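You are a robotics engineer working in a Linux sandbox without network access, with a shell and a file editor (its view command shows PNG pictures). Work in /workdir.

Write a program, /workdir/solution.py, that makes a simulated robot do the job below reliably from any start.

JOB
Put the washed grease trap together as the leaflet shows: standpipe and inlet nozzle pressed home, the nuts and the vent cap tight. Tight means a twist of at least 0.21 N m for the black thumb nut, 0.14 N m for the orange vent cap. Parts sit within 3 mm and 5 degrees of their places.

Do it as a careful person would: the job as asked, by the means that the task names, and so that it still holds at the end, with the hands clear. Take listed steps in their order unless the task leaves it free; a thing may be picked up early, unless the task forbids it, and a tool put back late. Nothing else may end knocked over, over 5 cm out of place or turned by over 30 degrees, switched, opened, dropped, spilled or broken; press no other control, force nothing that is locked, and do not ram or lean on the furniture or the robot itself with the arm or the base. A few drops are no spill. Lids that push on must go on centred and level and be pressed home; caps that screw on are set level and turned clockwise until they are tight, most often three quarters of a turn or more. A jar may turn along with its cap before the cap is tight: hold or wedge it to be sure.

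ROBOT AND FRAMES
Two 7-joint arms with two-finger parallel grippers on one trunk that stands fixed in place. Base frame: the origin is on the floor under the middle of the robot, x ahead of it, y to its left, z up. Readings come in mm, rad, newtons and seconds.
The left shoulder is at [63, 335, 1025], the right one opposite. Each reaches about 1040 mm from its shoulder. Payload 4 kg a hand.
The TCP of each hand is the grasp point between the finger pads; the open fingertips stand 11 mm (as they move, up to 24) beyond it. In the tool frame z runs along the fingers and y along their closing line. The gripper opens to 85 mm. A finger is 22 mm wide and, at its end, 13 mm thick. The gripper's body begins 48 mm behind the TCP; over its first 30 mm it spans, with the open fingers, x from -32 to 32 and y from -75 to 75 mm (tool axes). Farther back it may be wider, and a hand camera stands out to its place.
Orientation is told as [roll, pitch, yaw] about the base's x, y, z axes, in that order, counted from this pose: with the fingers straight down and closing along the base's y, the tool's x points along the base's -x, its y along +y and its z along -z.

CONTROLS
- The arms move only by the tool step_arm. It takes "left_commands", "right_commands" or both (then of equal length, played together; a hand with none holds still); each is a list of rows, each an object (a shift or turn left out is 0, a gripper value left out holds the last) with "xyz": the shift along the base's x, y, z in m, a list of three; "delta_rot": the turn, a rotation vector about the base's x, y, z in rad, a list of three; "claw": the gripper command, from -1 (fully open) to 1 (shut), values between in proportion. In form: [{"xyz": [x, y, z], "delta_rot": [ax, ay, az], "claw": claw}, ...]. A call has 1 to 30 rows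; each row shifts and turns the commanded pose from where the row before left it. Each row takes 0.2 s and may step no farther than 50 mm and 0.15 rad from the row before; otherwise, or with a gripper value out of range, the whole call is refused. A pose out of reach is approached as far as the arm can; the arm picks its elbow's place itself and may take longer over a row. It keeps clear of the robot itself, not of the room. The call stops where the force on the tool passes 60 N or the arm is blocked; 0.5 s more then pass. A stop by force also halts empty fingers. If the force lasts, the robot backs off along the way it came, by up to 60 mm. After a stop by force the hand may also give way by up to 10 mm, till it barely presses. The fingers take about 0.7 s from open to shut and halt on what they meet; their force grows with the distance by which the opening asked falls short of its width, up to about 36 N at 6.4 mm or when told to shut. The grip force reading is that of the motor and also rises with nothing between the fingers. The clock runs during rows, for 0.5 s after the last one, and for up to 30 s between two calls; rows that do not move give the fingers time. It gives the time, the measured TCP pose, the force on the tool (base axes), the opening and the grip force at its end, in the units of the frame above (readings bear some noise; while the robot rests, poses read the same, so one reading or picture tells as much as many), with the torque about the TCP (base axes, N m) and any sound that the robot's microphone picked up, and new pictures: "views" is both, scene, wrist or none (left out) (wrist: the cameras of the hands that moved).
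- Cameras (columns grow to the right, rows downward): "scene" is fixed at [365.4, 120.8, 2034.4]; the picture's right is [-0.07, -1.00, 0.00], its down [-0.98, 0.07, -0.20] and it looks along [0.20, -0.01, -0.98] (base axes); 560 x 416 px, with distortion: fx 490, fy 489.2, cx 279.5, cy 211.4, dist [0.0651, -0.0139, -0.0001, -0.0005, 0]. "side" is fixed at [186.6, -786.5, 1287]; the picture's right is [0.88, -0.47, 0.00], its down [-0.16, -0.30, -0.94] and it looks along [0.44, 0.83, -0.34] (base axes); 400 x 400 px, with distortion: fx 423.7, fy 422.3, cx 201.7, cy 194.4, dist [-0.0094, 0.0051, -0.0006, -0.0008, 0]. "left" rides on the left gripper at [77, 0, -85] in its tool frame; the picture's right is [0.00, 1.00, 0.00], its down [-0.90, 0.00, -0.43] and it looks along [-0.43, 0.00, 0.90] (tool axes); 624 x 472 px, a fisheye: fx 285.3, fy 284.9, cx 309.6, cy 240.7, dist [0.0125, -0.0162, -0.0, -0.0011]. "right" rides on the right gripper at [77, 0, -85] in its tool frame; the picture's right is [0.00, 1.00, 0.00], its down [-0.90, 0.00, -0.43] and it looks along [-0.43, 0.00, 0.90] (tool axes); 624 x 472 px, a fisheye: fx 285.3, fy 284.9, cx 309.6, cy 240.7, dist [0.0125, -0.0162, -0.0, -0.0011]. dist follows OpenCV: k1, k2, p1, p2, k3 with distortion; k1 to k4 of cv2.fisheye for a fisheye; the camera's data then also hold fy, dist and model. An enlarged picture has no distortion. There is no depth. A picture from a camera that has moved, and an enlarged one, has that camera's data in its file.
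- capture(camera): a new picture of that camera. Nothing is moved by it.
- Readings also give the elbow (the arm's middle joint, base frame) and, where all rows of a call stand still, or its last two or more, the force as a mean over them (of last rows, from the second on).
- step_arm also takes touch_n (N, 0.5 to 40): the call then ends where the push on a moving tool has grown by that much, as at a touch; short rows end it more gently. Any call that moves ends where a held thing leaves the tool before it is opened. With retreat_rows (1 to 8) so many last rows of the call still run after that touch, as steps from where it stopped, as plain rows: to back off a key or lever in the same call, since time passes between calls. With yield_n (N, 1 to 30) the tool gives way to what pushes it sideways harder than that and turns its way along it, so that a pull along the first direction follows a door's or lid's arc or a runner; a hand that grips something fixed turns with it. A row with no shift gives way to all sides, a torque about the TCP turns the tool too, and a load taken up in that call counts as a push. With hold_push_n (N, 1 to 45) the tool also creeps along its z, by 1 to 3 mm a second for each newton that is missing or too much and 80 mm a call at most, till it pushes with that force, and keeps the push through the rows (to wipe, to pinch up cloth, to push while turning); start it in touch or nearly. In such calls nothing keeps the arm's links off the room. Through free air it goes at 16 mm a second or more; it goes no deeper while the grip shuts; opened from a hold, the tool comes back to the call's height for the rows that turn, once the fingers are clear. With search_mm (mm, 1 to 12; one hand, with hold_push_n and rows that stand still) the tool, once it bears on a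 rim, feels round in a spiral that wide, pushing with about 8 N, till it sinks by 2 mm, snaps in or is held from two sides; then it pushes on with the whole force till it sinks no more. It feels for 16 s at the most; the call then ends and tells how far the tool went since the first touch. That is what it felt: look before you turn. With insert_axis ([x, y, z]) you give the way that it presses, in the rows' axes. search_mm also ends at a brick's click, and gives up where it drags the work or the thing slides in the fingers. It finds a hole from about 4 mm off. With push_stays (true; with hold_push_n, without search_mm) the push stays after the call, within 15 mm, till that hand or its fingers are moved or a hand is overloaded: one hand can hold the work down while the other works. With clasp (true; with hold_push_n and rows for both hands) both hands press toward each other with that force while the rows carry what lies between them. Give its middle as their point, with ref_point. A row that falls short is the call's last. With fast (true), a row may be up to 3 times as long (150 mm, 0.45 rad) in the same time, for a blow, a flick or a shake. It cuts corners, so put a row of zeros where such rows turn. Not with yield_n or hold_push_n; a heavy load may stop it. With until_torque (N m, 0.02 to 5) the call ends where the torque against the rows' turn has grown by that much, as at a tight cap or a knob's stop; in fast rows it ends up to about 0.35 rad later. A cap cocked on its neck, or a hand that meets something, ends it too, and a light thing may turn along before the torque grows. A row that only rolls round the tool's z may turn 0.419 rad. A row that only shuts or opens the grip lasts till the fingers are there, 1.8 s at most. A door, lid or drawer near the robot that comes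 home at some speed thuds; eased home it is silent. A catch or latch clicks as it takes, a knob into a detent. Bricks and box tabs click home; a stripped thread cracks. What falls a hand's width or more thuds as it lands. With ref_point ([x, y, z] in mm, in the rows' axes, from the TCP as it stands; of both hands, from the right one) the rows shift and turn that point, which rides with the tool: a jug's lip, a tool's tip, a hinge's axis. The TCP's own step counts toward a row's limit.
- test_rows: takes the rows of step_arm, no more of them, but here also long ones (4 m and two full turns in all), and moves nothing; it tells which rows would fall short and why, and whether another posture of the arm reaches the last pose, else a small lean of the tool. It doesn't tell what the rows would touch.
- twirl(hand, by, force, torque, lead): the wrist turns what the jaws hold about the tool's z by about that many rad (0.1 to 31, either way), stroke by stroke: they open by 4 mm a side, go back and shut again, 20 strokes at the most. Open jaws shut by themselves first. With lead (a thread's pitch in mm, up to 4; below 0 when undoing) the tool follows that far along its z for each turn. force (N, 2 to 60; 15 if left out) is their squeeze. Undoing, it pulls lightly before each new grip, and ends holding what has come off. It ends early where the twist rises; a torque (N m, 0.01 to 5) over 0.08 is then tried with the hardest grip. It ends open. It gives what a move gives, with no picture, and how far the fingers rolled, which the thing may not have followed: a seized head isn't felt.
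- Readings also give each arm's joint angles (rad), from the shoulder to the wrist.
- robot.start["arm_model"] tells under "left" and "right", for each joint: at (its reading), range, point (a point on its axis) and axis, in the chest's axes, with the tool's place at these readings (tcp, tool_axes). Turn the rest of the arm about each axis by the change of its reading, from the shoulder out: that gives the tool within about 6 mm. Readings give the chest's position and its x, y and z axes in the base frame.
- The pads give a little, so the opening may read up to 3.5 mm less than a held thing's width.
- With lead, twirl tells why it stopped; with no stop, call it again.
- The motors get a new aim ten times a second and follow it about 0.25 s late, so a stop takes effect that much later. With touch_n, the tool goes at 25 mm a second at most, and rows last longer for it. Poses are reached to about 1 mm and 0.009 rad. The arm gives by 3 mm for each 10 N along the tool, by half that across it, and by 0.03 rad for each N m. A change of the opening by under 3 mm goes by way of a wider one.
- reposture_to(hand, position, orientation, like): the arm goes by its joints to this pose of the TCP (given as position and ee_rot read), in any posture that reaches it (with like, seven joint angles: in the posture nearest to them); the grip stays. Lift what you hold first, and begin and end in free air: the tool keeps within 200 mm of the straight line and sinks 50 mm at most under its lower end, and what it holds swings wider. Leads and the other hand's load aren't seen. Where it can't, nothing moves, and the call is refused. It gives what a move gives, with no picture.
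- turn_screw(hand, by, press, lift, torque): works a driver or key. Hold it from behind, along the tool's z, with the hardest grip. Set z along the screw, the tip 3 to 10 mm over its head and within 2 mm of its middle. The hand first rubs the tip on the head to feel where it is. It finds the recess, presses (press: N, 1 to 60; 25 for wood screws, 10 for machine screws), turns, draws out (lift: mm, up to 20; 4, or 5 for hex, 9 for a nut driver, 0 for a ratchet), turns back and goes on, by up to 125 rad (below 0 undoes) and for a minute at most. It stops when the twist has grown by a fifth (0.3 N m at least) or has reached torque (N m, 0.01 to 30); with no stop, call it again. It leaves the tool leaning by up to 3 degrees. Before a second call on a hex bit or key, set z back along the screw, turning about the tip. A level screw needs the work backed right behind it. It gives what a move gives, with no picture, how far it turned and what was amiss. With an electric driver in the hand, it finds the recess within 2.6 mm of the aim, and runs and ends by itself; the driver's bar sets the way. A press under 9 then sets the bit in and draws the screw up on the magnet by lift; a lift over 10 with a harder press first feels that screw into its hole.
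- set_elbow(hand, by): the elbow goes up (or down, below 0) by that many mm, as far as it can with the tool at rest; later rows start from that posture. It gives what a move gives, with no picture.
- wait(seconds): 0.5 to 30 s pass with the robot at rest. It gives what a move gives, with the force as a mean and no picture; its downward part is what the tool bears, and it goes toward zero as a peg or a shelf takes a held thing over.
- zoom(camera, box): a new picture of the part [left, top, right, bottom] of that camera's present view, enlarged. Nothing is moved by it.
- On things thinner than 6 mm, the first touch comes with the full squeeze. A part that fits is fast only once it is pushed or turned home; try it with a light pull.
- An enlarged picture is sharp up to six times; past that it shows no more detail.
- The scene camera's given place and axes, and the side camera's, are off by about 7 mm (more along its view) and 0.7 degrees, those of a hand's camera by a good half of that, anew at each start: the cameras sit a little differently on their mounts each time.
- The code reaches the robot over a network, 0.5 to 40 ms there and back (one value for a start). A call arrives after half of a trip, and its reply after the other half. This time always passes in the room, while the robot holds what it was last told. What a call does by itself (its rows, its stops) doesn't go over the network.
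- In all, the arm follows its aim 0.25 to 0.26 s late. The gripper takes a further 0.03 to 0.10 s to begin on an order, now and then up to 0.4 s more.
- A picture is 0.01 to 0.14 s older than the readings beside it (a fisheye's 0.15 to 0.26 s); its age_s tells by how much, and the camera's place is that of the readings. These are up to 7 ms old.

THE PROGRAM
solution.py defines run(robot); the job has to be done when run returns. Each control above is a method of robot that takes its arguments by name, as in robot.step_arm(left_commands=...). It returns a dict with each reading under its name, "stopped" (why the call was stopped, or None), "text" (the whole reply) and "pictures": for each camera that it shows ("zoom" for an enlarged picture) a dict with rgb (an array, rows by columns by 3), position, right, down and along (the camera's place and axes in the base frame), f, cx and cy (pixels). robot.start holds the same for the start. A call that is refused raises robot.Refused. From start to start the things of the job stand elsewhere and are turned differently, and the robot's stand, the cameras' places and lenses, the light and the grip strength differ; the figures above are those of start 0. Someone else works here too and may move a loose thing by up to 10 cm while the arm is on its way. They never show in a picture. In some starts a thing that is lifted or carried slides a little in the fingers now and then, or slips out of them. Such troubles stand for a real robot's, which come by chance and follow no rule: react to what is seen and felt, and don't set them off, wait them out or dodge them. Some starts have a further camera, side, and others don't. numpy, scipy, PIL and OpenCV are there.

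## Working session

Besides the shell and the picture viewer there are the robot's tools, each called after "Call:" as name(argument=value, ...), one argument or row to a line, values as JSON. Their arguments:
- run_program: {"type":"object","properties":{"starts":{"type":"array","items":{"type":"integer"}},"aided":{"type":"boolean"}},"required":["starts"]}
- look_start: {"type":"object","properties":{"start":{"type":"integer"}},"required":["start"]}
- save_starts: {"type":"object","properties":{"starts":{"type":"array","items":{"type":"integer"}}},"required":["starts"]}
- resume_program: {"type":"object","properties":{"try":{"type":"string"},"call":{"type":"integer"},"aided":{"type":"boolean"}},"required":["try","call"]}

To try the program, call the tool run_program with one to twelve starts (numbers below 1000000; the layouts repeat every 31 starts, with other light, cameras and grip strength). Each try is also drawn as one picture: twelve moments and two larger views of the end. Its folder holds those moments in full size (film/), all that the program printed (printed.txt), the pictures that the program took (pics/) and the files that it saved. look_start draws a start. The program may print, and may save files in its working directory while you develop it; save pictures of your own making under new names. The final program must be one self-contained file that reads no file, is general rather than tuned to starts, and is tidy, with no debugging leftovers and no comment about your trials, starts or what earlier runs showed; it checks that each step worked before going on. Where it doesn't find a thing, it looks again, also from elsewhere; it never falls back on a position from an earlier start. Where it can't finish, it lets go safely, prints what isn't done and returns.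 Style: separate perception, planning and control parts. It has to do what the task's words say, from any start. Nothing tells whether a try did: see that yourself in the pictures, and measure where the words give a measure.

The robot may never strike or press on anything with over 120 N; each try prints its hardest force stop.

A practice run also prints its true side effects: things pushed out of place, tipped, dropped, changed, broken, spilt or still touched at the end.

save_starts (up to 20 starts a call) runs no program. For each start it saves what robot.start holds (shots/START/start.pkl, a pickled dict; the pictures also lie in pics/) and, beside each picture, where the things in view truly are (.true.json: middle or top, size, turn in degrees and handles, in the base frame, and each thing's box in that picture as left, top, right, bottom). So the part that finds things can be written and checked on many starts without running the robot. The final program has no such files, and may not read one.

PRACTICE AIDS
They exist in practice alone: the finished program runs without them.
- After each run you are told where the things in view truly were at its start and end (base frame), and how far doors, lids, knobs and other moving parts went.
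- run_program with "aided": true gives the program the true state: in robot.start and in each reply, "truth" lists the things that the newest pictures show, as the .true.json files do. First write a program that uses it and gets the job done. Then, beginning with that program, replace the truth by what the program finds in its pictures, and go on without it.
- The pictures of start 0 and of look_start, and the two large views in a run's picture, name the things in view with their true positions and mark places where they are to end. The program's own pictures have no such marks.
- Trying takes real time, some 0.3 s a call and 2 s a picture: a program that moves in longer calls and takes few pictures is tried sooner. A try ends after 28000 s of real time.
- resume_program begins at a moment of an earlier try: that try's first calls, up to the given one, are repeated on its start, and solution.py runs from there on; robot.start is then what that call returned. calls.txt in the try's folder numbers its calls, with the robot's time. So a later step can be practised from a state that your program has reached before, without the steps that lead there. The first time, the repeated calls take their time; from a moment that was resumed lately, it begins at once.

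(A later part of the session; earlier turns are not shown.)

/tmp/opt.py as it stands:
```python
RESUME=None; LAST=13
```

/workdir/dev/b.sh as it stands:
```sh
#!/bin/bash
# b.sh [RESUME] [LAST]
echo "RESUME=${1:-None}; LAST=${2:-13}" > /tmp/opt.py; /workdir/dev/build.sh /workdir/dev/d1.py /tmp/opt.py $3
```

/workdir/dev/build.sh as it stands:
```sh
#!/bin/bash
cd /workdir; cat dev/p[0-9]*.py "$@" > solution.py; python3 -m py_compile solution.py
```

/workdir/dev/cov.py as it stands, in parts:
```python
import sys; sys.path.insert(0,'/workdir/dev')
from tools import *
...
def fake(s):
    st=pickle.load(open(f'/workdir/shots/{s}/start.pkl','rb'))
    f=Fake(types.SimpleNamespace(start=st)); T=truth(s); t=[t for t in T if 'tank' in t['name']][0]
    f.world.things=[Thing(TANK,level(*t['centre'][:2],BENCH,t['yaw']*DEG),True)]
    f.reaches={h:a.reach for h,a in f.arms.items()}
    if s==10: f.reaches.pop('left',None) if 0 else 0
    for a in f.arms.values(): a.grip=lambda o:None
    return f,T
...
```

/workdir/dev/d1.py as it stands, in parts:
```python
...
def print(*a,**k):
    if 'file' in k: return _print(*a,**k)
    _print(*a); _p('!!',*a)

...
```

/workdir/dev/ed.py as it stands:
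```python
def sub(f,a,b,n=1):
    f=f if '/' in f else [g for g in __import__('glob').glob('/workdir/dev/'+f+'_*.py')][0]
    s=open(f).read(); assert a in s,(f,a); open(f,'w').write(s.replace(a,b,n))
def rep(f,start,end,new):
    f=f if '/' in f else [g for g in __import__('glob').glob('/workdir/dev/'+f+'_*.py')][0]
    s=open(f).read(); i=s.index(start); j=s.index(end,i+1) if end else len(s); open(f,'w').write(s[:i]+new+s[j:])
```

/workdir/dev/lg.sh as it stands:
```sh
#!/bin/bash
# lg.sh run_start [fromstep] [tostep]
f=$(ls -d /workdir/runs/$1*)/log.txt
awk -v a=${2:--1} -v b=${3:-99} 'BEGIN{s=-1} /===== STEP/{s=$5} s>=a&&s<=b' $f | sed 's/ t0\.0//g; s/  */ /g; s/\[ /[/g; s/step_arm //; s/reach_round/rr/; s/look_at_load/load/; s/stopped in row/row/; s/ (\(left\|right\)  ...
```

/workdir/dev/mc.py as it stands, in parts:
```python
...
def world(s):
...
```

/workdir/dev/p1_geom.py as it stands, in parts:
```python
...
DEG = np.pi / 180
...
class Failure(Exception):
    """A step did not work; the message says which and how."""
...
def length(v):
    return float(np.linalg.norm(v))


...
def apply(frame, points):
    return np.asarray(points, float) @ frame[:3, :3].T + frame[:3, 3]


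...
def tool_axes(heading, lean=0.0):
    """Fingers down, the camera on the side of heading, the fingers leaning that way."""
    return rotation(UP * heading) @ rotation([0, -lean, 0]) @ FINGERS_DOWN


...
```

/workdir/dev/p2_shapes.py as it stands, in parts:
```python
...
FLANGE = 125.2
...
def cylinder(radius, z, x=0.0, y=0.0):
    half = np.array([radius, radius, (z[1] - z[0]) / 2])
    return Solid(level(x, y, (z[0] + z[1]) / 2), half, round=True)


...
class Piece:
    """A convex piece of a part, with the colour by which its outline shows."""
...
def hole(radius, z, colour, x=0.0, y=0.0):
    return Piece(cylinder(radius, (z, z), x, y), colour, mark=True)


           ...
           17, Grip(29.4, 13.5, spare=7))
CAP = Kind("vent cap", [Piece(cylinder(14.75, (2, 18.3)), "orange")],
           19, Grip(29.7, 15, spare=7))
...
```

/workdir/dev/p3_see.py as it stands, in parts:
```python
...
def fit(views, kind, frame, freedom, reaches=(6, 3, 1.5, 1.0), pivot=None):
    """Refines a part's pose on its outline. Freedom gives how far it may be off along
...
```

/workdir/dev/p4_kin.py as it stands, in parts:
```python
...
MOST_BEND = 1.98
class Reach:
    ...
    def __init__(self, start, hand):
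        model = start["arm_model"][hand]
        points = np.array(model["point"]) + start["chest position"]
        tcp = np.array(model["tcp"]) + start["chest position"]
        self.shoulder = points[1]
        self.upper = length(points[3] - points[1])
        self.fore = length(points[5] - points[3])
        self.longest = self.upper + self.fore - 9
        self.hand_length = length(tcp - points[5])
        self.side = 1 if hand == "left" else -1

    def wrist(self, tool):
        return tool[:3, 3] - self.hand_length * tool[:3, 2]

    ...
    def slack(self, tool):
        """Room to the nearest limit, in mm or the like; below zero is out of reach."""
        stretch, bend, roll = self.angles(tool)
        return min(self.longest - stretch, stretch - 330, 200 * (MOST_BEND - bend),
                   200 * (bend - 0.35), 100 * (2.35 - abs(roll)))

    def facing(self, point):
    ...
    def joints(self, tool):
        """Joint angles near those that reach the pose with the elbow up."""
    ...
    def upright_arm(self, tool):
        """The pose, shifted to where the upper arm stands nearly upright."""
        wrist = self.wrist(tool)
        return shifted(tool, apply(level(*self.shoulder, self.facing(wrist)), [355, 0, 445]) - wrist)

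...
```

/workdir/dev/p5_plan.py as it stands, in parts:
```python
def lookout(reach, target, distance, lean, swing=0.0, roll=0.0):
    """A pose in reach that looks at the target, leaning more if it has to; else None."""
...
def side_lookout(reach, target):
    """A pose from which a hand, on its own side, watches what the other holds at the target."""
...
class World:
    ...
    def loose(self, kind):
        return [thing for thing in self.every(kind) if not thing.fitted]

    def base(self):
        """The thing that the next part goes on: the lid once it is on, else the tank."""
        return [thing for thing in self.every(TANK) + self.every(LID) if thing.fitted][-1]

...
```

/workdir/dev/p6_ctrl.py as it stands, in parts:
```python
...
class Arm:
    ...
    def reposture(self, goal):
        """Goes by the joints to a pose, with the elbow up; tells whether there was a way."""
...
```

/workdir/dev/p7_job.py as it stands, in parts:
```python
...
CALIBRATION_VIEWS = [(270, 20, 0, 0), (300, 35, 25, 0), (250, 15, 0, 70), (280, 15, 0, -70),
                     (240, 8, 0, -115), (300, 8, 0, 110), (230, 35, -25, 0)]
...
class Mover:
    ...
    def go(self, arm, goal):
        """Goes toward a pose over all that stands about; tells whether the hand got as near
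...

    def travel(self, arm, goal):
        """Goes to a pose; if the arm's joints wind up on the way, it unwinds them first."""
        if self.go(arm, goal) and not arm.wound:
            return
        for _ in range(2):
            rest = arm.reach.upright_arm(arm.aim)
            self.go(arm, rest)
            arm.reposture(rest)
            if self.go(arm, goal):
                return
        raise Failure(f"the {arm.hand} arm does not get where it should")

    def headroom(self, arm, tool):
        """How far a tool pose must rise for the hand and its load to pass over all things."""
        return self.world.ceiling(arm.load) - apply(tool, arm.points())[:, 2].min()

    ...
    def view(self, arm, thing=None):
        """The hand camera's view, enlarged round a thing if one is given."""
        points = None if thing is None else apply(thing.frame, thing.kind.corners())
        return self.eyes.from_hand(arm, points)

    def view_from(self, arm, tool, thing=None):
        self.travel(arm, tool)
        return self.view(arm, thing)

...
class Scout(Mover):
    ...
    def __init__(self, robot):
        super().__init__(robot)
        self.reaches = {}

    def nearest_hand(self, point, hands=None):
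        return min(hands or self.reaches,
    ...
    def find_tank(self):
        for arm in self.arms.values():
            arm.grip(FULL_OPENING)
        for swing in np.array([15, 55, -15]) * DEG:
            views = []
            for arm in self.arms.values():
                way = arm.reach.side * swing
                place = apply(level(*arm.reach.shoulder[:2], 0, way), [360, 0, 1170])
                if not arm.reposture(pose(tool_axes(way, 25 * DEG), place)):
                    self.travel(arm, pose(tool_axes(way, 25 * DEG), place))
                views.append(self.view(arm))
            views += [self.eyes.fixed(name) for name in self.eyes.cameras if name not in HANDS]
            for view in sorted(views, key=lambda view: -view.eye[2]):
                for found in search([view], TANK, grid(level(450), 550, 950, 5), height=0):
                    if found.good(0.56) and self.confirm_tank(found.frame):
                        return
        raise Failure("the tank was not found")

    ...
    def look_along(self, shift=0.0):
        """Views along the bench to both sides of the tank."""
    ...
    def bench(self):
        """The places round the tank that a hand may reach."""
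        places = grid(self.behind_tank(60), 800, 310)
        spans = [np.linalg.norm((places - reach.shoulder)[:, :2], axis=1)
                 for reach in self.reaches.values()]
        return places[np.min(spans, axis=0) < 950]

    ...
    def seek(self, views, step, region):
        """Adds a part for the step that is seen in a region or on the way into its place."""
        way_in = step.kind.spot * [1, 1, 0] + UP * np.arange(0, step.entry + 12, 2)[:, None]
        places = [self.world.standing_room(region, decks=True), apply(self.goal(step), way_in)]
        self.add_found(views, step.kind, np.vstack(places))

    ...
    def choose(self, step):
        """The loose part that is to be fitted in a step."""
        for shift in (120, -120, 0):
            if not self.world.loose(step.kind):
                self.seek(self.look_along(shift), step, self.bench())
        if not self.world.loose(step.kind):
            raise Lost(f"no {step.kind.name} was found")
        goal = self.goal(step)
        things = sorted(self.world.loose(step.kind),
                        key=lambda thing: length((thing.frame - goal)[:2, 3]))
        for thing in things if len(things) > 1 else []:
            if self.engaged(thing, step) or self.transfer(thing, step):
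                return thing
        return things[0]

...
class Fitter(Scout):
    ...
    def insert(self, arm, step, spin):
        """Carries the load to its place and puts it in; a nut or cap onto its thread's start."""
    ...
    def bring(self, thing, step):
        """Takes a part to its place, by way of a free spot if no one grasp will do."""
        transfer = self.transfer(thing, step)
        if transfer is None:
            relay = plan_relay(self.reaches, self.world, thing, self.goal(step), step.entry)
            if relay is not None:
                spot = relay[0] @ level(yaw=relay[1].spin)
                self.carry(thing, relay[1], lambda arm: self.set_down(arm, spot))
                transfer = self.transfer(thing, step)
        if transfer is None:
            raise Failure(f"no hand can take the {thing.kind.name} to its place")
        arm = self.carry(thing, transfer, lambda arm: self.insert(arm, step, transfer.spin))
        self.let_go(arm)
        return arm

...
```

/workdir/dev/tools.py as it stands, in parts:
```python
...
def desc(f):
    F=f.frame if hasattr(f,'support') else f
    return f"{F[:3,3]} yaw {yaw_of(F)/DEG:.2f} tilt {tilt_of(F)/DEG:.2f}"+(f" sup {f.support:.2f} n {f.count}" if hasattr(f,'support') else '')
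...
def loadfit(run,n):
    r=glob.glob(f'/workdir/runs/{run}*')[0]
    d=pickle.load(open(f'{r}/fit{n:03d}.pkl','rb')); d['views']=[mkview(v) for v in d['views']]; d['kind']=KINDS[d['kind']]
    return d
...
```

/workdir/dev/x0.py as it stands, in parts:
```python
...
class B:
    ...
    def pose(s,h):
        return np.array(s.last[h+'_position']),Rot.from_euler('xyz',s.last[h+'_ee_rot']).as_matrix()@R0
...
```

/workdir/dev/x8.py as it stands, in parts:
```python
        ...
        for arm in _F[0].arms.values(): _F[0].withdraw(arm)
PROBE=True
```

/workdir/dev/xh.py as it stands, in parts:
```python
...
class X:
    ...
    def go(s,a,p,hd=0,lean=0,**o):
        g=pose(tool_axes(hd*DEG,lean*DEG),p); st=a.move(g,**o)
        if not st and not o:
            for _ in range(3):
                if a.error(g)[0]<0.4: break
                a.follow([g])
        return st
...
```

View /workdir/v/f.png

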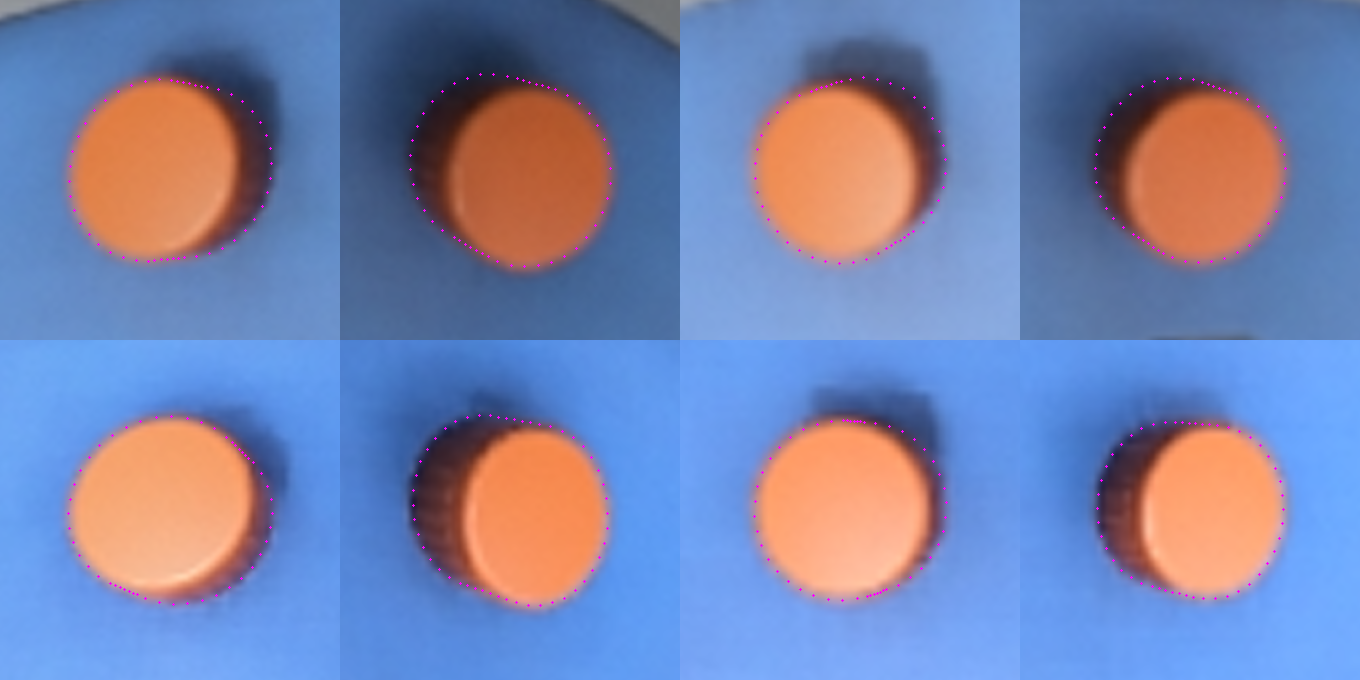

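```bash
cd /workdir; cat > /tmp/e.py <<'E'
import sys; sys.path.insert(0,'/workdir/dev')
from ed import *
sub('p2','''[Piece(cylinder(14.75, (2, 18.3)), "orange")],''','''[Piece(cylinder(14.75, (2, 18.3)), "orange"), hole(14.6, 18.3, "orange")],''')
for _ in range(12):
    try: sub('p2','hole(','disc(')
    except AssertionError: break
sub('p4','''        self.side = 1 if hand == "left" else -1
''','''        self.side = 1 if hand == "left" else -1
        self.other_shoulder = self.shoulder * [1, -1, 1]
''')
sub('p4','''        return min(self.longest - stretch, stretch - 330, 200 * (MOST_BEND - bend),
                   200 * (bend - 0.35), 100 * (2.35 - abs(roll)))''','''        return min(self.longest - stretch, stretch - 330, 200 * (MOST_BEND - bend),
                   200 * (bend - 0.35), 100 * (2.35 - abs(roll)),
                   length((self.wrist(tool) - self.other_shoulder)[:2]) - 185)''')
rep('p7','    def travel(self, arm, goal):','    def headroom','''    def head_for(self, arm, goal):
        """Goes toward a pose; if the arm's joints wind up on the way or it does not get
        there, it sets them right and goes again. Tells whether it arrived."""
        if (self.go(arm, goal) or self.go(arm, goal)) and not arm.wound:
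            return True
        rest = arm.reach.upright_arm(arm.aim)
        self.go(arm, rest)
        arm.reposture(rest)
        return self.go(arm, goal) or self.go(arm, goal)

    def travel(self, arm, goal):
        if not self.head_for(arm, goal):
            raise Failure(f"the {arm.hand} arm does not get where it should")

''')
sub('p7','''        self.travel(arm, tool)
        return self.view(arm, thing)''','''        self.head_for(arm, tool)
        return self.view(arm, thing)''')
sub('p7','''            self.travel(arm, tool)
            self.posts[arm.hand] = "watching"''','''            self.head_for(arm, tool)
            self.posts[arm.hand] = "watching"''')
sub('p7','''                    self.travel(arm, pose(tool_axes(way, 25 * DEG), place))''','''                    self.head_for(arm, pose(tool_axes(way, 25 * DEG), place))''')
sub('p7','''        for shift in (120, -120, 0):
            if not self.world.loose(step.kind):
                self.seek(self.look_along(shift), step, self.bench())''','''        for _ in range(3):
            if not self.world.loose(step.kind):
                self.seek(self.look_along(next(self.shifts)), step, self.bench())''')
sub('p7','''        self.reaches = {}
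''','''        self.reaches = {}
        self.shifts = itertools.cycle((120, -120, 60, -60, 0))
''')
sub('p7','''        if transfer is None:
            raise Failure(f"no hand can take''','''        if transfer is None:
            self.world.things.remove(thing)
            raise Failure(f"no hand can take''')
E
python3 /tmp/e.py; dev/build.sh; grep -n "disc(" dev/p2*; cat > /tmp/a.py <<'E'
import sys; sys.path.insert(0,'/workdir/dev')
from cov import *
for s in (10,14,0,2):
    f,T=fake(s); tank=f.world.base().frame
    for h,r in f.reaches.items():
        ts=[lookout(r,apply(tank,[0,0,FLANGE]),d,*np.array(a)*DEG) for d,*a in CALIBRATION_VIEWS]
        t=side_lookout(r,apply(tank,[0,0,190]))
        print(s,h,'calib',[t_ is not None and round(r.joints(t_)[1]/DEG) for t_ in ts],'side',t is not None and (t[:3,3],r.wrist(t)))
for run,ns in (('025_start5',(93,96,97,99,101,102,103,105)),):
    for n in ns:
        d=loadfit(run,n); r=fit(d['views'],CAP,d['start'],d['freedom'],**d['opts']); print(n,desc(d['frame']),desc(r))
E
python3 /tmp/a.py; dev/lg.sh 023_start10 | head -0; grep PLAN runs/023_start10/log.txt runs/022_start10/log.txt | cut -c1-200 | tail -16
```

```text
149:def disc(radius, z, colour, x=0.0, y=0.0):
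175:PIPE = Kind("standpipe", [Piece(cylinder(15.9, (0, 87.5)), "white"), disc(12.5, 88, "any")],
183:           + [disc(4, LID_PLATE, "hole", x, y) for x, y in STUDS],
188:NUT = Kind("thumb nut", [Piece(cylinder(14.15, (4, 17)), "black"), disc(3.3, 17, "any")],
190:CAP = Kind("vent cap", [Piece(cylinder(14.75, (2, 18.3)), "orange"), disc(14.6, 18.3, "orange")],
194:                               Piece(cylinder(20, (12, 18)), "blue"), disc(11, 54.5, "black")],
10 left calib [52, False, 49, 46, 49, 50, 55] side (array([ 489.28, -234.35, 1149.09]), array([ 573.65,   14.19, 1313.1 ]))
10 right calib [-8, -17, -5, -6, -1, -3, -14] side False
14 left calib [-1, -11, 2, 1, 6, 4, -7] side False
14 right calib [51, 54, 56, 53, 57, 47, False] side (array([ 460.59,  281.15, 1149.09]), array([ 500.96,   21.8 , 1313.1 ]))
0 left calib [32, 19, 35, 35, 41, 42, 22] side (array([ 534.29,  343.48, 1149.09]), array([ 414.1 ,  576.82, 1313.1 ]))
0 right calib [39, 31, 43, 43, 42, 39, 33] side (array([ 589.11, -205.13, 1149.09]), array([ 517.47, -457.63, 1313.1 ]))
2 left calib [38, 29, 41, 41, 50, 37, 32] side (array([ 584.86,  212.77, 1149.09]), array([ 512.12,  464.96, 1313.1 ]))
2 right calib [33, 20, 36, 36, 43, 44, 23] side (array([ 533.79, -336.76, 1149.09]), array([ 415.82, -571.22, 1313.1 ]))
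93 [580.49 411.87 843.76] yaw 90.37 tilt 0.00 [580.81 411.97 845.05] yaw 90.37 tilt 0.00 sup 0.85 n 86
96 [634.08 397.62 845.22] yaw 90.37 tilt 0.00 [634.18 397.64 845.87] yaw 90.37 tilt 0.00 sup 0.86 n 86
97 [633.85 397.72 844.51] yaw 90.37 tilt 0.00 [633.99 397.75 844.84] yaw 90.37 tilt 0.00 sup 0.81 n 172
99 [ 606.55  -52.87 1012.5 ] yaw 57.50 tilt 1.56 [ 606.33  -52.74 1013.68] yaw 57.57 tilt 4.17 sup 0.78 n 86
101 [606.33 -52.74 990.08] yaw 57.06 tilt 1.53 [606.23 -52.86 992.07] yaw 57.15 tilt 5.87 sup 0.78 n 86
102 [606.33 -53.85 977.75] yaw 57.57 tilt 0.00 [606.68 -53.63 978.42] yaw 57.57 tilt 0.00 sup 0.86 n 86
103 [606.51 -53.63 977.98] yaw 57.57 tilt 0.00 [606.67 -53.53 978.28] yaw 57.57 tilt 0.00 sup 0.85 n 172
105 [605.74 -54.09 971.6 ] yaw 0.00 tilt 0.00 [605.81 -53.97 971.84] yaw 0.00 tilt 0.00 sup 0.84 n 258
runs/022_start10/log.txt:239/359 c121 PLAN green baffle (239.6,-655.1,839.3) y45.1 t2.5 -> (417.4,-490.0,847.0) y-132.9 t0.0 right head -45 lean 10 cant 0 end -43 m26
runs/022_start10/log.txt:330/425 c166 PLAN yellow baffle (174.3,-719.4,844.1) y45.1 t2.7 -> (391.7,-517.9,847.0) y-132.9 t0.0 right head -45 lean 10 cant 0 end -43 m34
runs/022_start10/log.txt:387/477 c210 PLAN green baffle (206.8,-687.5,844.9) y45.2 t2.3 -> (365.8,-545.7,847.0) y-132.9 t0.0 right head -45 lean 10 cant 0 end -43 m34
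runs/022_start10/log.txt:442/528 c253 PLAN standpipe (407.7,-720.5,840.6) y0.0 t0.0 -> (334.6,-579.4,847.0) y-132.9 t0.0 right head -45 lean 10 cant 0 end -118 m35
runs/022_start10/log.txt:482/567 c289 PLAN siphon bell (96.9,-780.6,842.9) y0.0 t0.0 -> (334.6,-579.4,890.0) y-132.9 t0.0 right head -90 lean 10 cant 0 end 47 m35
runs/022_start10/log.txt:528/613 c329 PLAN strainer basket (307.4,-800.0,842.9) y134.8 t0.0 -> (451.4,-453.6,895.0) y-132.9 t0.0 right head -135 lean 10 cant 0 end -43 m32
runs/022_start10/log.txt:580/662 c374 PLAN lid (725.3,-348.9,842.6) y-135.0 t0.0 -> (394.5,-514.9,964.8) y-132.9 t0.0 right head 45 lean 10 cant 0 end 47 m33
runs/022_start10/log.txt:634/711 c416 PLAN thumb nut (527.6,-293.6,844.8) y0.0 t0.0 -> (404.4,-380.8,970.0) y-132.9 t0.0 right head -30 lean 10 cant 0 end -13 m34
runs/022_start10/log.txt:839/905 c522 PLAN thumb nut (602.5,-290.9,845.1) y0.0 t0.0 -> (384.6,-649.0,970.0) y-132.9 t0.0 right head 0 lean 10 cant 0 end -43 m35
runs/022_start10/log.txt:1013/1076 c616 PLAN thumb nut (656.2,-84.0,841.0) y0.0 t0.0 -> (527.3,-495.0,970.0) y-132.8 t0.0 right head 45 lean 10 cant 0 end -13 m22
runs/022_start10/log.txt:1194/1257 c717 PLAN thumb nut (780.3,-73.2,840.0) y0.0 t0.0 -> (261.6,-535.0,970.0) y-132.7 t0.0 right head 15 lean 15 cant 0 end -103 m34
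runs/022_start10/log.txt:1368/1454 c812 PLAN vent cap (796.9,-133.4,840.2) y0.0 t0.0 -> (335.2,-579.5,972.3) y-132.8 t0.0 right head 15 lean 15 cant 0 end -43 m34
runs/022_start10/log.txt:1496/1656 c892 PLAN inlet nozzle (190.8,-884.8,844.1) y0.0 t0.0 -> (451.4,-453.7,969.3) y-132.7 t0.0 right head -75 lean 10 cant 0 end -13 m35ls: cannot access '/workdir/runs/023_start10*': No such file or directory
awk: cmd. line:1: fatal: cannot open file `/log.txt' for reading: No such file or directory
grep: runs/023_start10/log.txt: No such file or directory
```

```bash
cd /workdir; python3 - <<'E'
import sys; sys.path.insert(0,'/workdir/dev')
from ed import *
sub('p2','''[Piece(cylinder(14.75, (2, 18.3)), "orange"), disc(14.6, 18.3, "orange")],''','''[Piece(cylinder(14.75, (2, 18.3)), "orange")],''')
for _ in range(12):
    try: sub('p2','disc(','hole(')
    except AssertionError: break
E
grep -h "end, MB" runs/025*/log.txt; sed -i 's/^PROBE=True/PROBE=False/' dev/x8.py; dev/b.sh None 13 dev/x8.py; free -m; du -sh runs; df -h /workdir | tail -1
```

```text
1875/3590 c1057 ===== STEP 13 end, MB 470.244
146/149 c64 ===== STEP 13 end, MB 210.572
1800/3427 c1045 ===== STEP 13 end, MB 503.112
1874/3631 c1097 ===== STEP 13 end, MB 485.908
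1555/3319 c837 ===== STEP 13 end, MB 458.86
1765/3422 c1028 ===== STEP 13 end, MB 435.952
               total        used        free      shared  buff/cache   available
Mem:            3987         338        3433          13         448        3648
Swap:              0           0           0
4.9G	runs
/dev/vda        252G  6.4G   75G   8% /
```

Call:
run_program(
  starts=[14,37,1,2,11,12,13],
  aided=true,
)

```text
start 14: the program ran to its end; ended at 1620 s after 983 calls; force stops 0; side effects: none; picture: runs/026_start14/film.png
truly, at the start (base frame, mm): steel grease trap tank middle [415.0, 574.0, 912.0], turned -42.0 degrees; green baffle middle [548.0, 416.0, 901.0], turned -45.0 degrees; yellow baffle middle [612.0, 353.0, 901.0], turned -45.0 degrees; green baffle middle [580.0, 384.0, 901.0], turned -45.0 degrees; red siphon bell middle [658.0, 267.0, 870.0], turned 66.0 degrees; steel strainer basket middle [694.0, 482.0, 875.0], turned 45.0 degrees; grey trap lid middle [244.0, 902.0, 859.0], turned -45.0 degrees; white standpipe middle [823.0, 403.0, 888.0], turned 67.0 degrees; black thumb nut middle [112.0, 803.0, 852.0], turned 130.0 degrees; black thumb nut middle [182.0, 630.0, 848.0], turned 177.0 degrees; black thumb nut middle [148.0, 753.0, 852.0], turned 22.0 degrees; black thumb nut middle [-54.0, 934.0, 848.0], turned -44.0 degrees; blue inlet nozzle middle [785.0, 355.0, 871.0], turned 76.0 degrees; orange vent cap middle [19.0, 967.0, 849.0], turned -38.0 degrees
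truly, at the end (base frame, mm): steel grease trap tank middle [414.0, 573.0, 912.0], turned -43.0 degrees; green baffle middle [389.0, 596.0, 904.0], turned -43.0 degrees; yellow baffle middle [417.0, 571.0, 904.0], turned -42.0 degrees; green baffle middle [444.0, 545.0, 904.0], turned -43.0 degrees; red siphon bell middle [479.0, 514.0, 916.0], turned 39.0 degrees; steel strainer basket middle [352.0, 630.0, 926.0], turned 137.0 degrees; grey trap lid middle [413.0, 572.0, 980.0], turned -43.0 degrees; white standpipe middle [478.0, 514.0, 891.0], turned 24.0 degrees; black thumb nut middle [393.0, 706.0, 978.0], turned 44.0 degrees; black thumb nut middle [280.0, 583.0, 978.0], turned 137.0 degrees; black thumb nut middle [548.0, 564.0, 978.0], turned -73.0 degrees; black thumb nut middle [434.0, 440.0, 978.0], turned -168.0 degrees; blue inlet nozzle middle [352.0, 628.0, 996.0], turned 108.0 degrees; orange vent cap middle [478.0, 513.0, 982.0], turned -111.0 degrees; blue draining tray middle [203.0, 861.0, 846.0], turned -45.0 degrees

start 37: the program ran to its end; ended at 1787 s after 1022 calls; force stops 0; side effects: none; picture: runs/026_start37/film.png
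truly, at the start (base frame, mm): steel grease trap tank middle [618.0, -12.0, 912.0], turned -89.0 degrees; green baffle middle [582.0, -243.0, 901.0], turned -90.0 degrees; yellow baffle middle [582.0, -333.0, 901.0], turned -90.0 degrees; green baffle middle [582.0, -288.0, 901.0], turned -90.0 degrees; red siphon bell middle [606.0, -411.0, 870.0], turned -143.0 degrees; steel strainer basket middle [725.0, -330.0, 875.0], turned 4.0 degrees; grey trap lid middle [710.0, 315.0, 859.0], turned -90.0 degrees; white standpipe middle [722.0, -458.0, 888.0], turned 115.0 degrees; black thumb nut middle [471.0, 411.0, 848.0], turned 83.0 degrees; black thumb nut middle [550.0, 405.0, 852.0], turned 36.0 degrees; black thumb nut middle [542.0, 315.0, 852.0], turned -90.0 degrees; black thumb nut middle [584.0, 180.0, 852.0], turned -91.0 degrees; blue inlet nozzle middle [539.0, -429.0, 871.0], turned 169.0 degrees; orange vent cap middle [619.0, 533.0, 849.0], turned 104.0 degrees; grey draining tray middle [642.0, -345.0, 857.0], turned -90.0 degrees
truly, at the end (base frame, mm): steel grease trap tank middle [617.0, -12.0, 912.0], turned -89.0 degrees; green baffle middle [617.0, 22.0, 904.0], turned -89.0 degrees; yellow baffle middle [617.0, -15.0, 904.0], turned -89.0 degrees; green baffle middle [618.0, -54.0, 904.0], turned -89.0 degrees; red siphon bell middle [619.0, -99.0, 916.0], turned -38.0 degrees; steel strainer basket middle [616.0, 72.0, 926.0], turned 91.0 degrees; grey trap lid middle [617.0, -10.0, 980.0], turned -89.0 degrees; white standpipe middle [619.0, -100.0, 891.0], turned -137.0 degrees; black thumb nut middle [535.0, -118.0, 978.0], turned -12.0 degrees; black thumb nut middle [699.0, 95.0, 978.0], turned -28.0 degrees; black thumb nut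 middle [703.0, -115.0, 978.0], turned -179.0 degrees; black thumb nut middle [531.0, 92.0, 978.0], turned 88.0 degrees; blue inlet nozzle middle [616.0, 73.0, 996.0], turned -145.0 degrees; orange vent cap middle [619.0, -98.0, 982.0], turned 46.0 degrees
the thumb nut is not between the fingers; looking again

start 1: the program ran to its end; ended at 1707 s after 976 calls; force stops 0; side effects: none; picture: runs/026_start1/film.png
truly, at the start (base frame, mm): steel grease trap tank middle [599.0, 16.0, 912.0], turned -93.0 degrees; green baffle middle [582.0, -193.0, 901.0], turned -90.0 degrees; yellow baffle middle [582.0, -283.0, 901.0], turned -90.0 degrees; green baffle middle [582.0, -238.0, 901.0], turned -90.0 degrees; red siphon bell middle [654.0, -513.0, 866.0], turned 173.0 degrees; steel strainer basket middle [732.0, -250.0, 875.0], turned 0.0 degrees; grey trap lid middle [710.0, 365.0, 859.0], turned -90.0 degrees; white standpipe middle [741.0, -361.0, 888.0], turned -61.0 degrees; black thumb nut middle [511.0, 297.0, 852.0], turned 102.0 degrees; black thumb nut middle [540.0, 354.0, 852.0], turned -108.0 degrees; black thumb nut middle [566.0, 476.0, 852.0], turned 24.0 degrees; black thumb nut middle [615.0, 605.0, 848.0], turned 87.0 degrees; blue inlet nozzle middle [558.0, -338.0, 871.0], turned 77.0 degrees; orange vent cap middle [550.0, 587.0, 849.0], turned -168.0 degrees
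truly, at the end (base frame, mm): steel grease trap tank middle [599.0, 16.0, 912.0], turned -93.0 degrees; green baffle middle [602.0, 50.0, 904.0], turned -93.0 degrees; yellow baffle middle [599.0, 12.0, 904.0], turned -93.0 degrees; green baffle middle [598.0, -26.0, 904.0], turned -93.0 degrees; red siphon bell middle [595.0, -73.0, 916.0], turned -85.0 degrees; steel strainer basket middle [605.0, 99.0, 926.0], turned -93.0 degrees; grey trap lid middle [600.0, 16.0, 980.0], turned -94.0 degrees; white standpipe middle [594.0, -72.0, 891.0], turned 56.0 degrees; black thumb nut middle [522.0, 126.0, 978.0], turned 49.0 degrees; black thumb nut middle [677.0, -94.0, 978.0], turned -177.0 degrees; black thumb nut middle [689.0, 116.0, 978.0], turned -78.0 degrees; black thumb nut middle [509.0, -84.0, 978.0], turned -30.0 degrees; blue inlet nozzle middle [605.0, 99.0, 996.0], turned 118.0 degrees; orange vent cap middle [594.0, -72.0, 982.0], turned 129.0 degrees

start 2: the program ran to its end; ended at 1823 s after 1063 calls; force stops 0; side effects: none; picture: runs/026_start2/film.png
truly, at the start (base frame, mm): steel grease trap tank middle [667.0, -72.0, 912.0], turned -86.0 degrees; green baffle middle [632.0, -293.0, 901.0], turned -90.0 degrees; yellow baffle middle [632.0, -383.0, 901.0], turned -90.0 degrees; green baffle middle [632.0, -338.0, 901.0], turned -90.0 degrees; red siphon bell middle [661.0, -562.0, 866.0], turned -3.0 degrees; steel strainer basket middle [782.0, -350.0, 875.0], turned 0.0 degrees; grey trap lid middle [760.0, 265.0, 859.0], turned -90.0 degrees; white standpipe middle [912.0, -432.0, 884.0], turned -4.0 degrees; black thumb nut middle [627.0, 124.0, 852.0], turned 106.0 degrees; black thumb nut middle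 [524.0, 413.0, 848.0], turned -106.0 degrees; black thumb nut middle [592.0, 265.0, 852.0], turned -90.0 degrees; black thumb nut middle [602.0, 381.0, 852.0], turned 90.0 degrees; blue inlet nozzle middle [595.0, -506.0, 871.0], turned 177.0 degrees; orange vent cap middle [652.0, 503.0, 849.0], turned 98.0 degrees; blue draining tray middle [702.0, 265.0, 846.0], turned -90.0 degrees
truly, at the end (base frame, mm): steel grease trap tank middle [666.0, -72.0, 912.0], turned -86.0 degrees; green baffle middle [664.0, -38.0, 904.0], turned -86.0 degrees; yellow baffle middle [666.0, -75.0, 904.0], turned -86.0 degrees; green baffle middle [670.0, -113.0, 904.0], turned -86.0 degrees; steel strainer basket middle [660.0, 11.0, 926.0], turned 94.0 degrees; grey trap lid middle [665.0, -72.0, 980.0], turned -86.0 degrees; white standpipe middle [673.0, -159.0, 891.0], turned 60.0 degrees; black thumb nut middle [575.0, 27.0, 978.0], turned 129.0 degrees; black thumb nut middle [590.0, -183.0, 978.0], turned 177.0 degrees; black thumb nut middle [758.0, -170.0, 978.0], turned -154.0 degrees; black thumb nut middle [742.0, 39.0, 978.0], turned -39.0 degrees; blue inlet nozzle middle [659.0, 10.0, 996.0], turned -134.0 degrees; orange vent cap middle [672.0, -160.0, 982.0], turned -2.0 degrees

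start 11: the program ran to its end; ended at 1679 s after 979 calls; force stops 0; side effects: none; picture: runs/026_start11/film.png
truly, at the start (base frame, mm): steel grease trap tank middle [605.0, -74.0, 912.0], turned -98.0 degrees; green baffle middle [582.0, -293.0, 901.0], turned -90.0 degrees; yellow baffle middle [582.0, -383.0, 901.0], turned -90.0 degrees; green baffle middle [582.0, -338.0, 901.0], turned -90.0 degrees; red siphon bell middle [640.0, -459.0, 870.0], turned 79.0 degrees; steel strainer basket middle [732.0, -350.0, 875.0], turned 0.0 degrees; grey trap lid middle [710.0, 265.0, 859.0], turned -90.0 degrees; white standpipe middle [702.0, -475.0, 888.0], turned -90.0 degrees; black thumb nut middle [587.0, 272.0, 852.0], turned 89.0 degrees; black thumb nut middle [555.0, 124.0, 852.0], turned -70.0 degrees; black thumb nut middle [552.0, 332.0, 852.0], turned -117.0 degrees; black thumb nut middle [613.0, 503.0, 848.0], turned -97.0 degrees; blue inlet nozzle middle [554.0, -477.0, 871.0], turned -157.0 degrees; orange vent cap middle [534.0, 253.0, 853.0], turned -143.0 degrees; grey draining tray middle [642.0, -395.0, 857.0], turned -90.0 degrees; blue draining tray middle [652.0, 265.0, 846.0], turned -90.0 degrees
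truly, at the end (base frame, mm): steel grease trap tank middle [605.0, -74.0, 912.0], turned -98.0 degrees; green baffle middle [610.0, -39.0, 904.0], turned -98.0 degrees; yellow baffle middle [605.0, -77.0, 904.0], turned -98.0 degrees; green baffle middle [599.0, -115.0, 904.0], turned -98.0 degrees; red siphon bell middle [592.0, -160.0, 916.0], turned 176.0 degrees; steel strainer basket middle [616.0, 10.0, 926.0], turned 82.0 degrees; grey trap lid middle [605.0, -73.0, 980.0], turned -97.0 degrees; white standpipe middle [593.0, -161.0, 891.0], turned 7.0 degrees; black thumb nut middle [674.0, -189.0, 978.0], turned 19.0 degrees; black thumb nut middle [535.0, 42.0, 978.0], turned -42.0 degrees; black thumb nut middle [702.0, 19.0, 978.0], turned 159.0 degrees; black thumb nut middle [508.0, -167.0, 978.0], turned 155.0 degrees; blue inlet nozzle middle [616.0, 9.0, 996.0], turned -105.0 degrees; orange vent cap middle [594.0, -160.0, 982.0], turned -150.0 degrees

start 12: the program ran to its end; ended at 1758 s after 1014 calls; force stops 0; side effects: none; picture: runs/026_start12/film.png
truly, at the start (base frame, mm): steel grease trap tank middle [638.0, 77.0, 912.0], turned -93.0 degrees; green baffle middle [582.0, -143.0, 901.0], turned -90.0 degrees; yellow baffle middle [582.0, -233.0, 901.0], turned -90.0 degrees; green baffle middle [582.0, -188.0, 901.0], turned -90.0 degrees; red siphon bell middle [584.0, -448.0, 866.0], turned 21.0 degrees; steel strainer basket middle [732.0, -200.0, 875.0], turned 0.0 degrees; grey trap lid middle [710.0, 415.0, 859.0], turned -90.0 degrees; white standpipe middle [749.0, -312.0, 888.0], turned -113.0 degrees; black thumb nut middle [573.0, 442.0, 852.0], turned -164.0 degrees; black thumb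 nut middle [542.0, 355.0, 852.0], turned -90.0 degrees; black thumb nut middle [474.0, 467.0, 848.0], turned -173.0 degrees; black thumb nut middle [665.0, 623.0, 848.0], turned 68.0 degrees; blue inlet nozzle middle [517.0, -331.0, 871.0], turned 26.0 degrees; orange vent cap middle [510.0, 595.0, 849.0], turned -49.0 degrees; grey draining tray middle [642.0, -245.0, 857.0], turned -90.0 degrees
truly, at the end (base frame, mm): steel grease trap tank middle [637.0, 76.0, 912.0], turned -93.0 degrees; green baffle middle [638.0, 111.0, 904.0], turned -93.0 degrees; yellow baffle middle [637.0, 73.0, 904.0], turned -93.0 degrees; green baffle middle [635.0, 35.0, 904.0], turned -93.0 degrees; red siphon bell middle [632.0, -11.0, 916.0], turned 122.0 degrees; grey trap lid middle [637.0, 77.0, 980.0], turned -93.0 degrees; white standpipe middle [632.0, -12.0, 891.0], turned -42.0 degrees; black thumb nut middle [715.0, -33.0, 978.0], turned 79.0 degrees; black thumb nut middle [559.0, 186.0, 978.0], turned -148.0 degrees; black thumb nut middle [727.0, 176.0, 978.0], turned 130.0 degrees; black thumb nut middle [547.0, -24.0, 978.0], turned -34.0 degrees; blue inlet nozzle middle [642.0, 159.0, 996.0], turned 64.0 degrees; orange vent cap middle [631.0, -11.0, 982.0], turned -172.0 degrees

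start 13: the program ran to its end; ended at 1660 s after 970 calls; force stops 0; side effects: none; picture: runs/026_start13/film.png
truly, at the start (base frame, mm): steel grease trap tank middle [593.0, -80.0, 912.0], turned -87.0 degrees; green baffle middle [582.0, -293.0, 901.0], turned -90.0 degrees; yellow baffle middle [582.0, -383.0, 901.0], turned -90.0 degrees; green baffle middle [582.0, -338.0, 901.0], turned -90.0 degrees; red siphon bell middle [632.0, -603.0, 866.0], turned 64.0 degrees; steel strainer basket middle [732.0, -350.0, 875.0], turned 0.0 degrees; grey trap lid middle [710.0, 265.0, 859.0], turned -90.0 degrees; white standpipe middle [717.0, -499.0, 888.0], turned -55.0 degrees; black thumb nut middle [521.0, 190.0, 852.0], turned 15.0 degrees; black thumb nut middle [521.0, 318.0, 852.0], turned 73.0 degrees; black thumb nut middle [598.0, 515.0, 848.0], turned 88.0 degrees; black thumb nut middle [521.0, 512.0, 848.0], turned -175.0 degrees; blue inlet nozzle middle [541.0, -498.0, 871.0], turned -128.0 degrees; orange vent cap middle [472.0, 124.0, 849.0], turned -82.0 degrees
truly, at the end (base frame, mm): steel grease trap tank middle [592.0, -80.0, 912.0], turned -87.0 degrees; green baffle middle [591.0, -47.0, 904.0], turned -87.0 degrees; yellow baffle middle [593.0, -84.0, 904.0], turned -87.0 degrees; green baffle middle [594.0, -122.0, 904.0], turned -87.0 degrees; red siphon bell middle [597.0, -167.0, 916.0], turned -173.0 degrees; steel strainer basket middle [589.0, 3.0, 926.0], turned 93.0 degrees; grey trap lid middle [592.0, -81.0, 980.0], turned -87.0 degrees; white standpipe middle [597.0, -168.0, 891.0], turned 52.0 degrees; black thumb nut middle [503.0, 20.0, 978.0], turned -67.0 degrees; black thumb nut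 middle [682.0, -181.0, 978.0], turned 40.0 degrees; black thumb nut middle [671.0, 29.0, 978.0], turned 6.0 degrees; black thumb nut middle [514.0, -190.0, 978.0], turned 60.0 degrees; blue inlet nozzle middle [587.0, 1.0, 996.0], turned -80.0 degrees; orange vent cap middle [597.0, -169.0, 982.0], turned -63.0 degrees
```

```bash
cd /workdir; ls; ls dev; wc -l dev/p[0-9]*.py; ls runs | tail -20; cat dev/build.sh
```

```text
__pycache__
dev
mont.py
pics
runs
shots
solution.py
start0
t1.py
v
b.sh
build.sh
cov.py
d1.py
ed.py
lg.sh
m0.py
m1.py
m2.py
m3.py
m4.py
m5.py
m6.py
m7.py
m8.py
m9.py
mc.py
mc2.py
mont.py
p1_geom.py
p2_shapes.py
p3_see.py
p4_kin.py
p5_plan.py
p6_ctrl.py
p7_job.py
sv.py
sv2.py
t1.py
t2.py
t3.py
tools.py
x0.py
x1.py
x2.py
x3.py
x5.npy
x7.py
x8.py
xh.py
  117 dev/p1_geom.py
  232 dev/p2_shapes.py
  434 dev/p3_see.py
  106 dev/p4_kin.py
  272 dev/p5_plan.py
  163 dev/p6_ctrl.py
  663 dev/p7_job.py
 1987 total
023_start9
024_start0
024_start3
024_start4
024_start5
024_start6
024_start7
025_start0
025_start14
025_start18
025_start5
025_start6
025_start7
026_start1
026_start11
026_start12
026_start13
026_start14
026_start2
026_start37
#!/bin/bash
cd /workdir; cat dev/p[0-9]*.py "$@" > solution.py; python3 -m py_compile solution.py
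```

```bash
cd /workdir; for d in runs/026*; do echo == $d; ls $d | head -5; [ -f $d/log.txt ] && grep -E "WOUND|SHORT|!!" $d/log.txt | head -20; done
```

```text
== runs/026_start1
calls.txt
film
film.png
fit001.pkl
fit002.pkl
684/1855 c449   SHORT left [ 0.8  0.5  0.7  1.3 -0.3  1.4  0.3] (521.7,125.9,1037.3) y-24.5 t180.0
898/2188 c553   SHORT right [ 0.4  0.8  0.   0.8 -0.   1.4  0. ] (674.4,-94.9,1038.8) y21.2 t170.0
== runs/026_start11
calls.txt
film
film.png
fit001.pkl
fit002.pkl
173/286 c88   SHORT left [-0.2  0.2  0.6  1.3 -0.1  1.5  0.1] (409.4,605.5,1170.0) y38.0 t170.0
== runs/026_start12
calls.txt
film
film.png
fit001.pkl
fit002.pkl
260/1177 c126   SHORT left [ 0.9  0.9  0.6  0.5 -0.5  1.6 -0.6] (580.2,-143.0,1029.2) y0.9 t169.2
1546/3502 c889   SHORT right [-0.5  0.4 -0.4  1.5 -0.9  1.3  1.8] (563.0,-210.6,1149.1) y75.5 t122.0
== runs/026_start13
calls.txt
film
film.png
fit001.pkl
fit002.pkl
255/1227 c123   SHORT right [-0.3  0.5 -0.5  1.4  0.3  1.2 -0.3] (580.2,-294.3,1027.4) y0.2 t170.0
== runs/026_start14
calls.txt
film
film.png
fit001.pkl
fit002.pkl
397/1332 c226   SHORT right [ 0.2  0.9 -1.2  1.1  0.2  0.8  0.8] (459.8,280.4,1149.1) y98.9 t122.0
== runs/026_start2
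calls.txt
film
film.png
fit001.pkl
fit002.pkl
1157/2608 c687   SHORT left [-0.   0.4  0.4  1.4 -1.2  1.6  1.9] (584.7,213.0,1149.1) y-73.9 t122.0
== runs/026_start37
calls.txt
film
film.png
fit001.pkl
fit002.pkl
382/1376 c229   SHORT right [ 0.3  0.8 -1.   0.6  0.8  1.8 -0.7] (616.4,-54.1,1117.1) y0.9 t170.1
571/1664 c381   SHORT left [ 0.   1.   0.4  0.8 -0.6  1.5  1.9] (710.2,319.2,907.8) y-90.0 t165.0
1096/2508 c648 !! the thumb nut is not between the fingers; looking again
1104/2517 c653   SHORT left [ 0.6  0.   0.9  1.8 -0.2  1.   0.4] (486.9,398.4,1072.4) y-4.0 t160.0
1642/3747 c927   SHORT left [-0.1  0.2  0.9  1.3 -0.2  1.5  0.2] (381.9,636.3,1170.0) y43.1 t170.0
```

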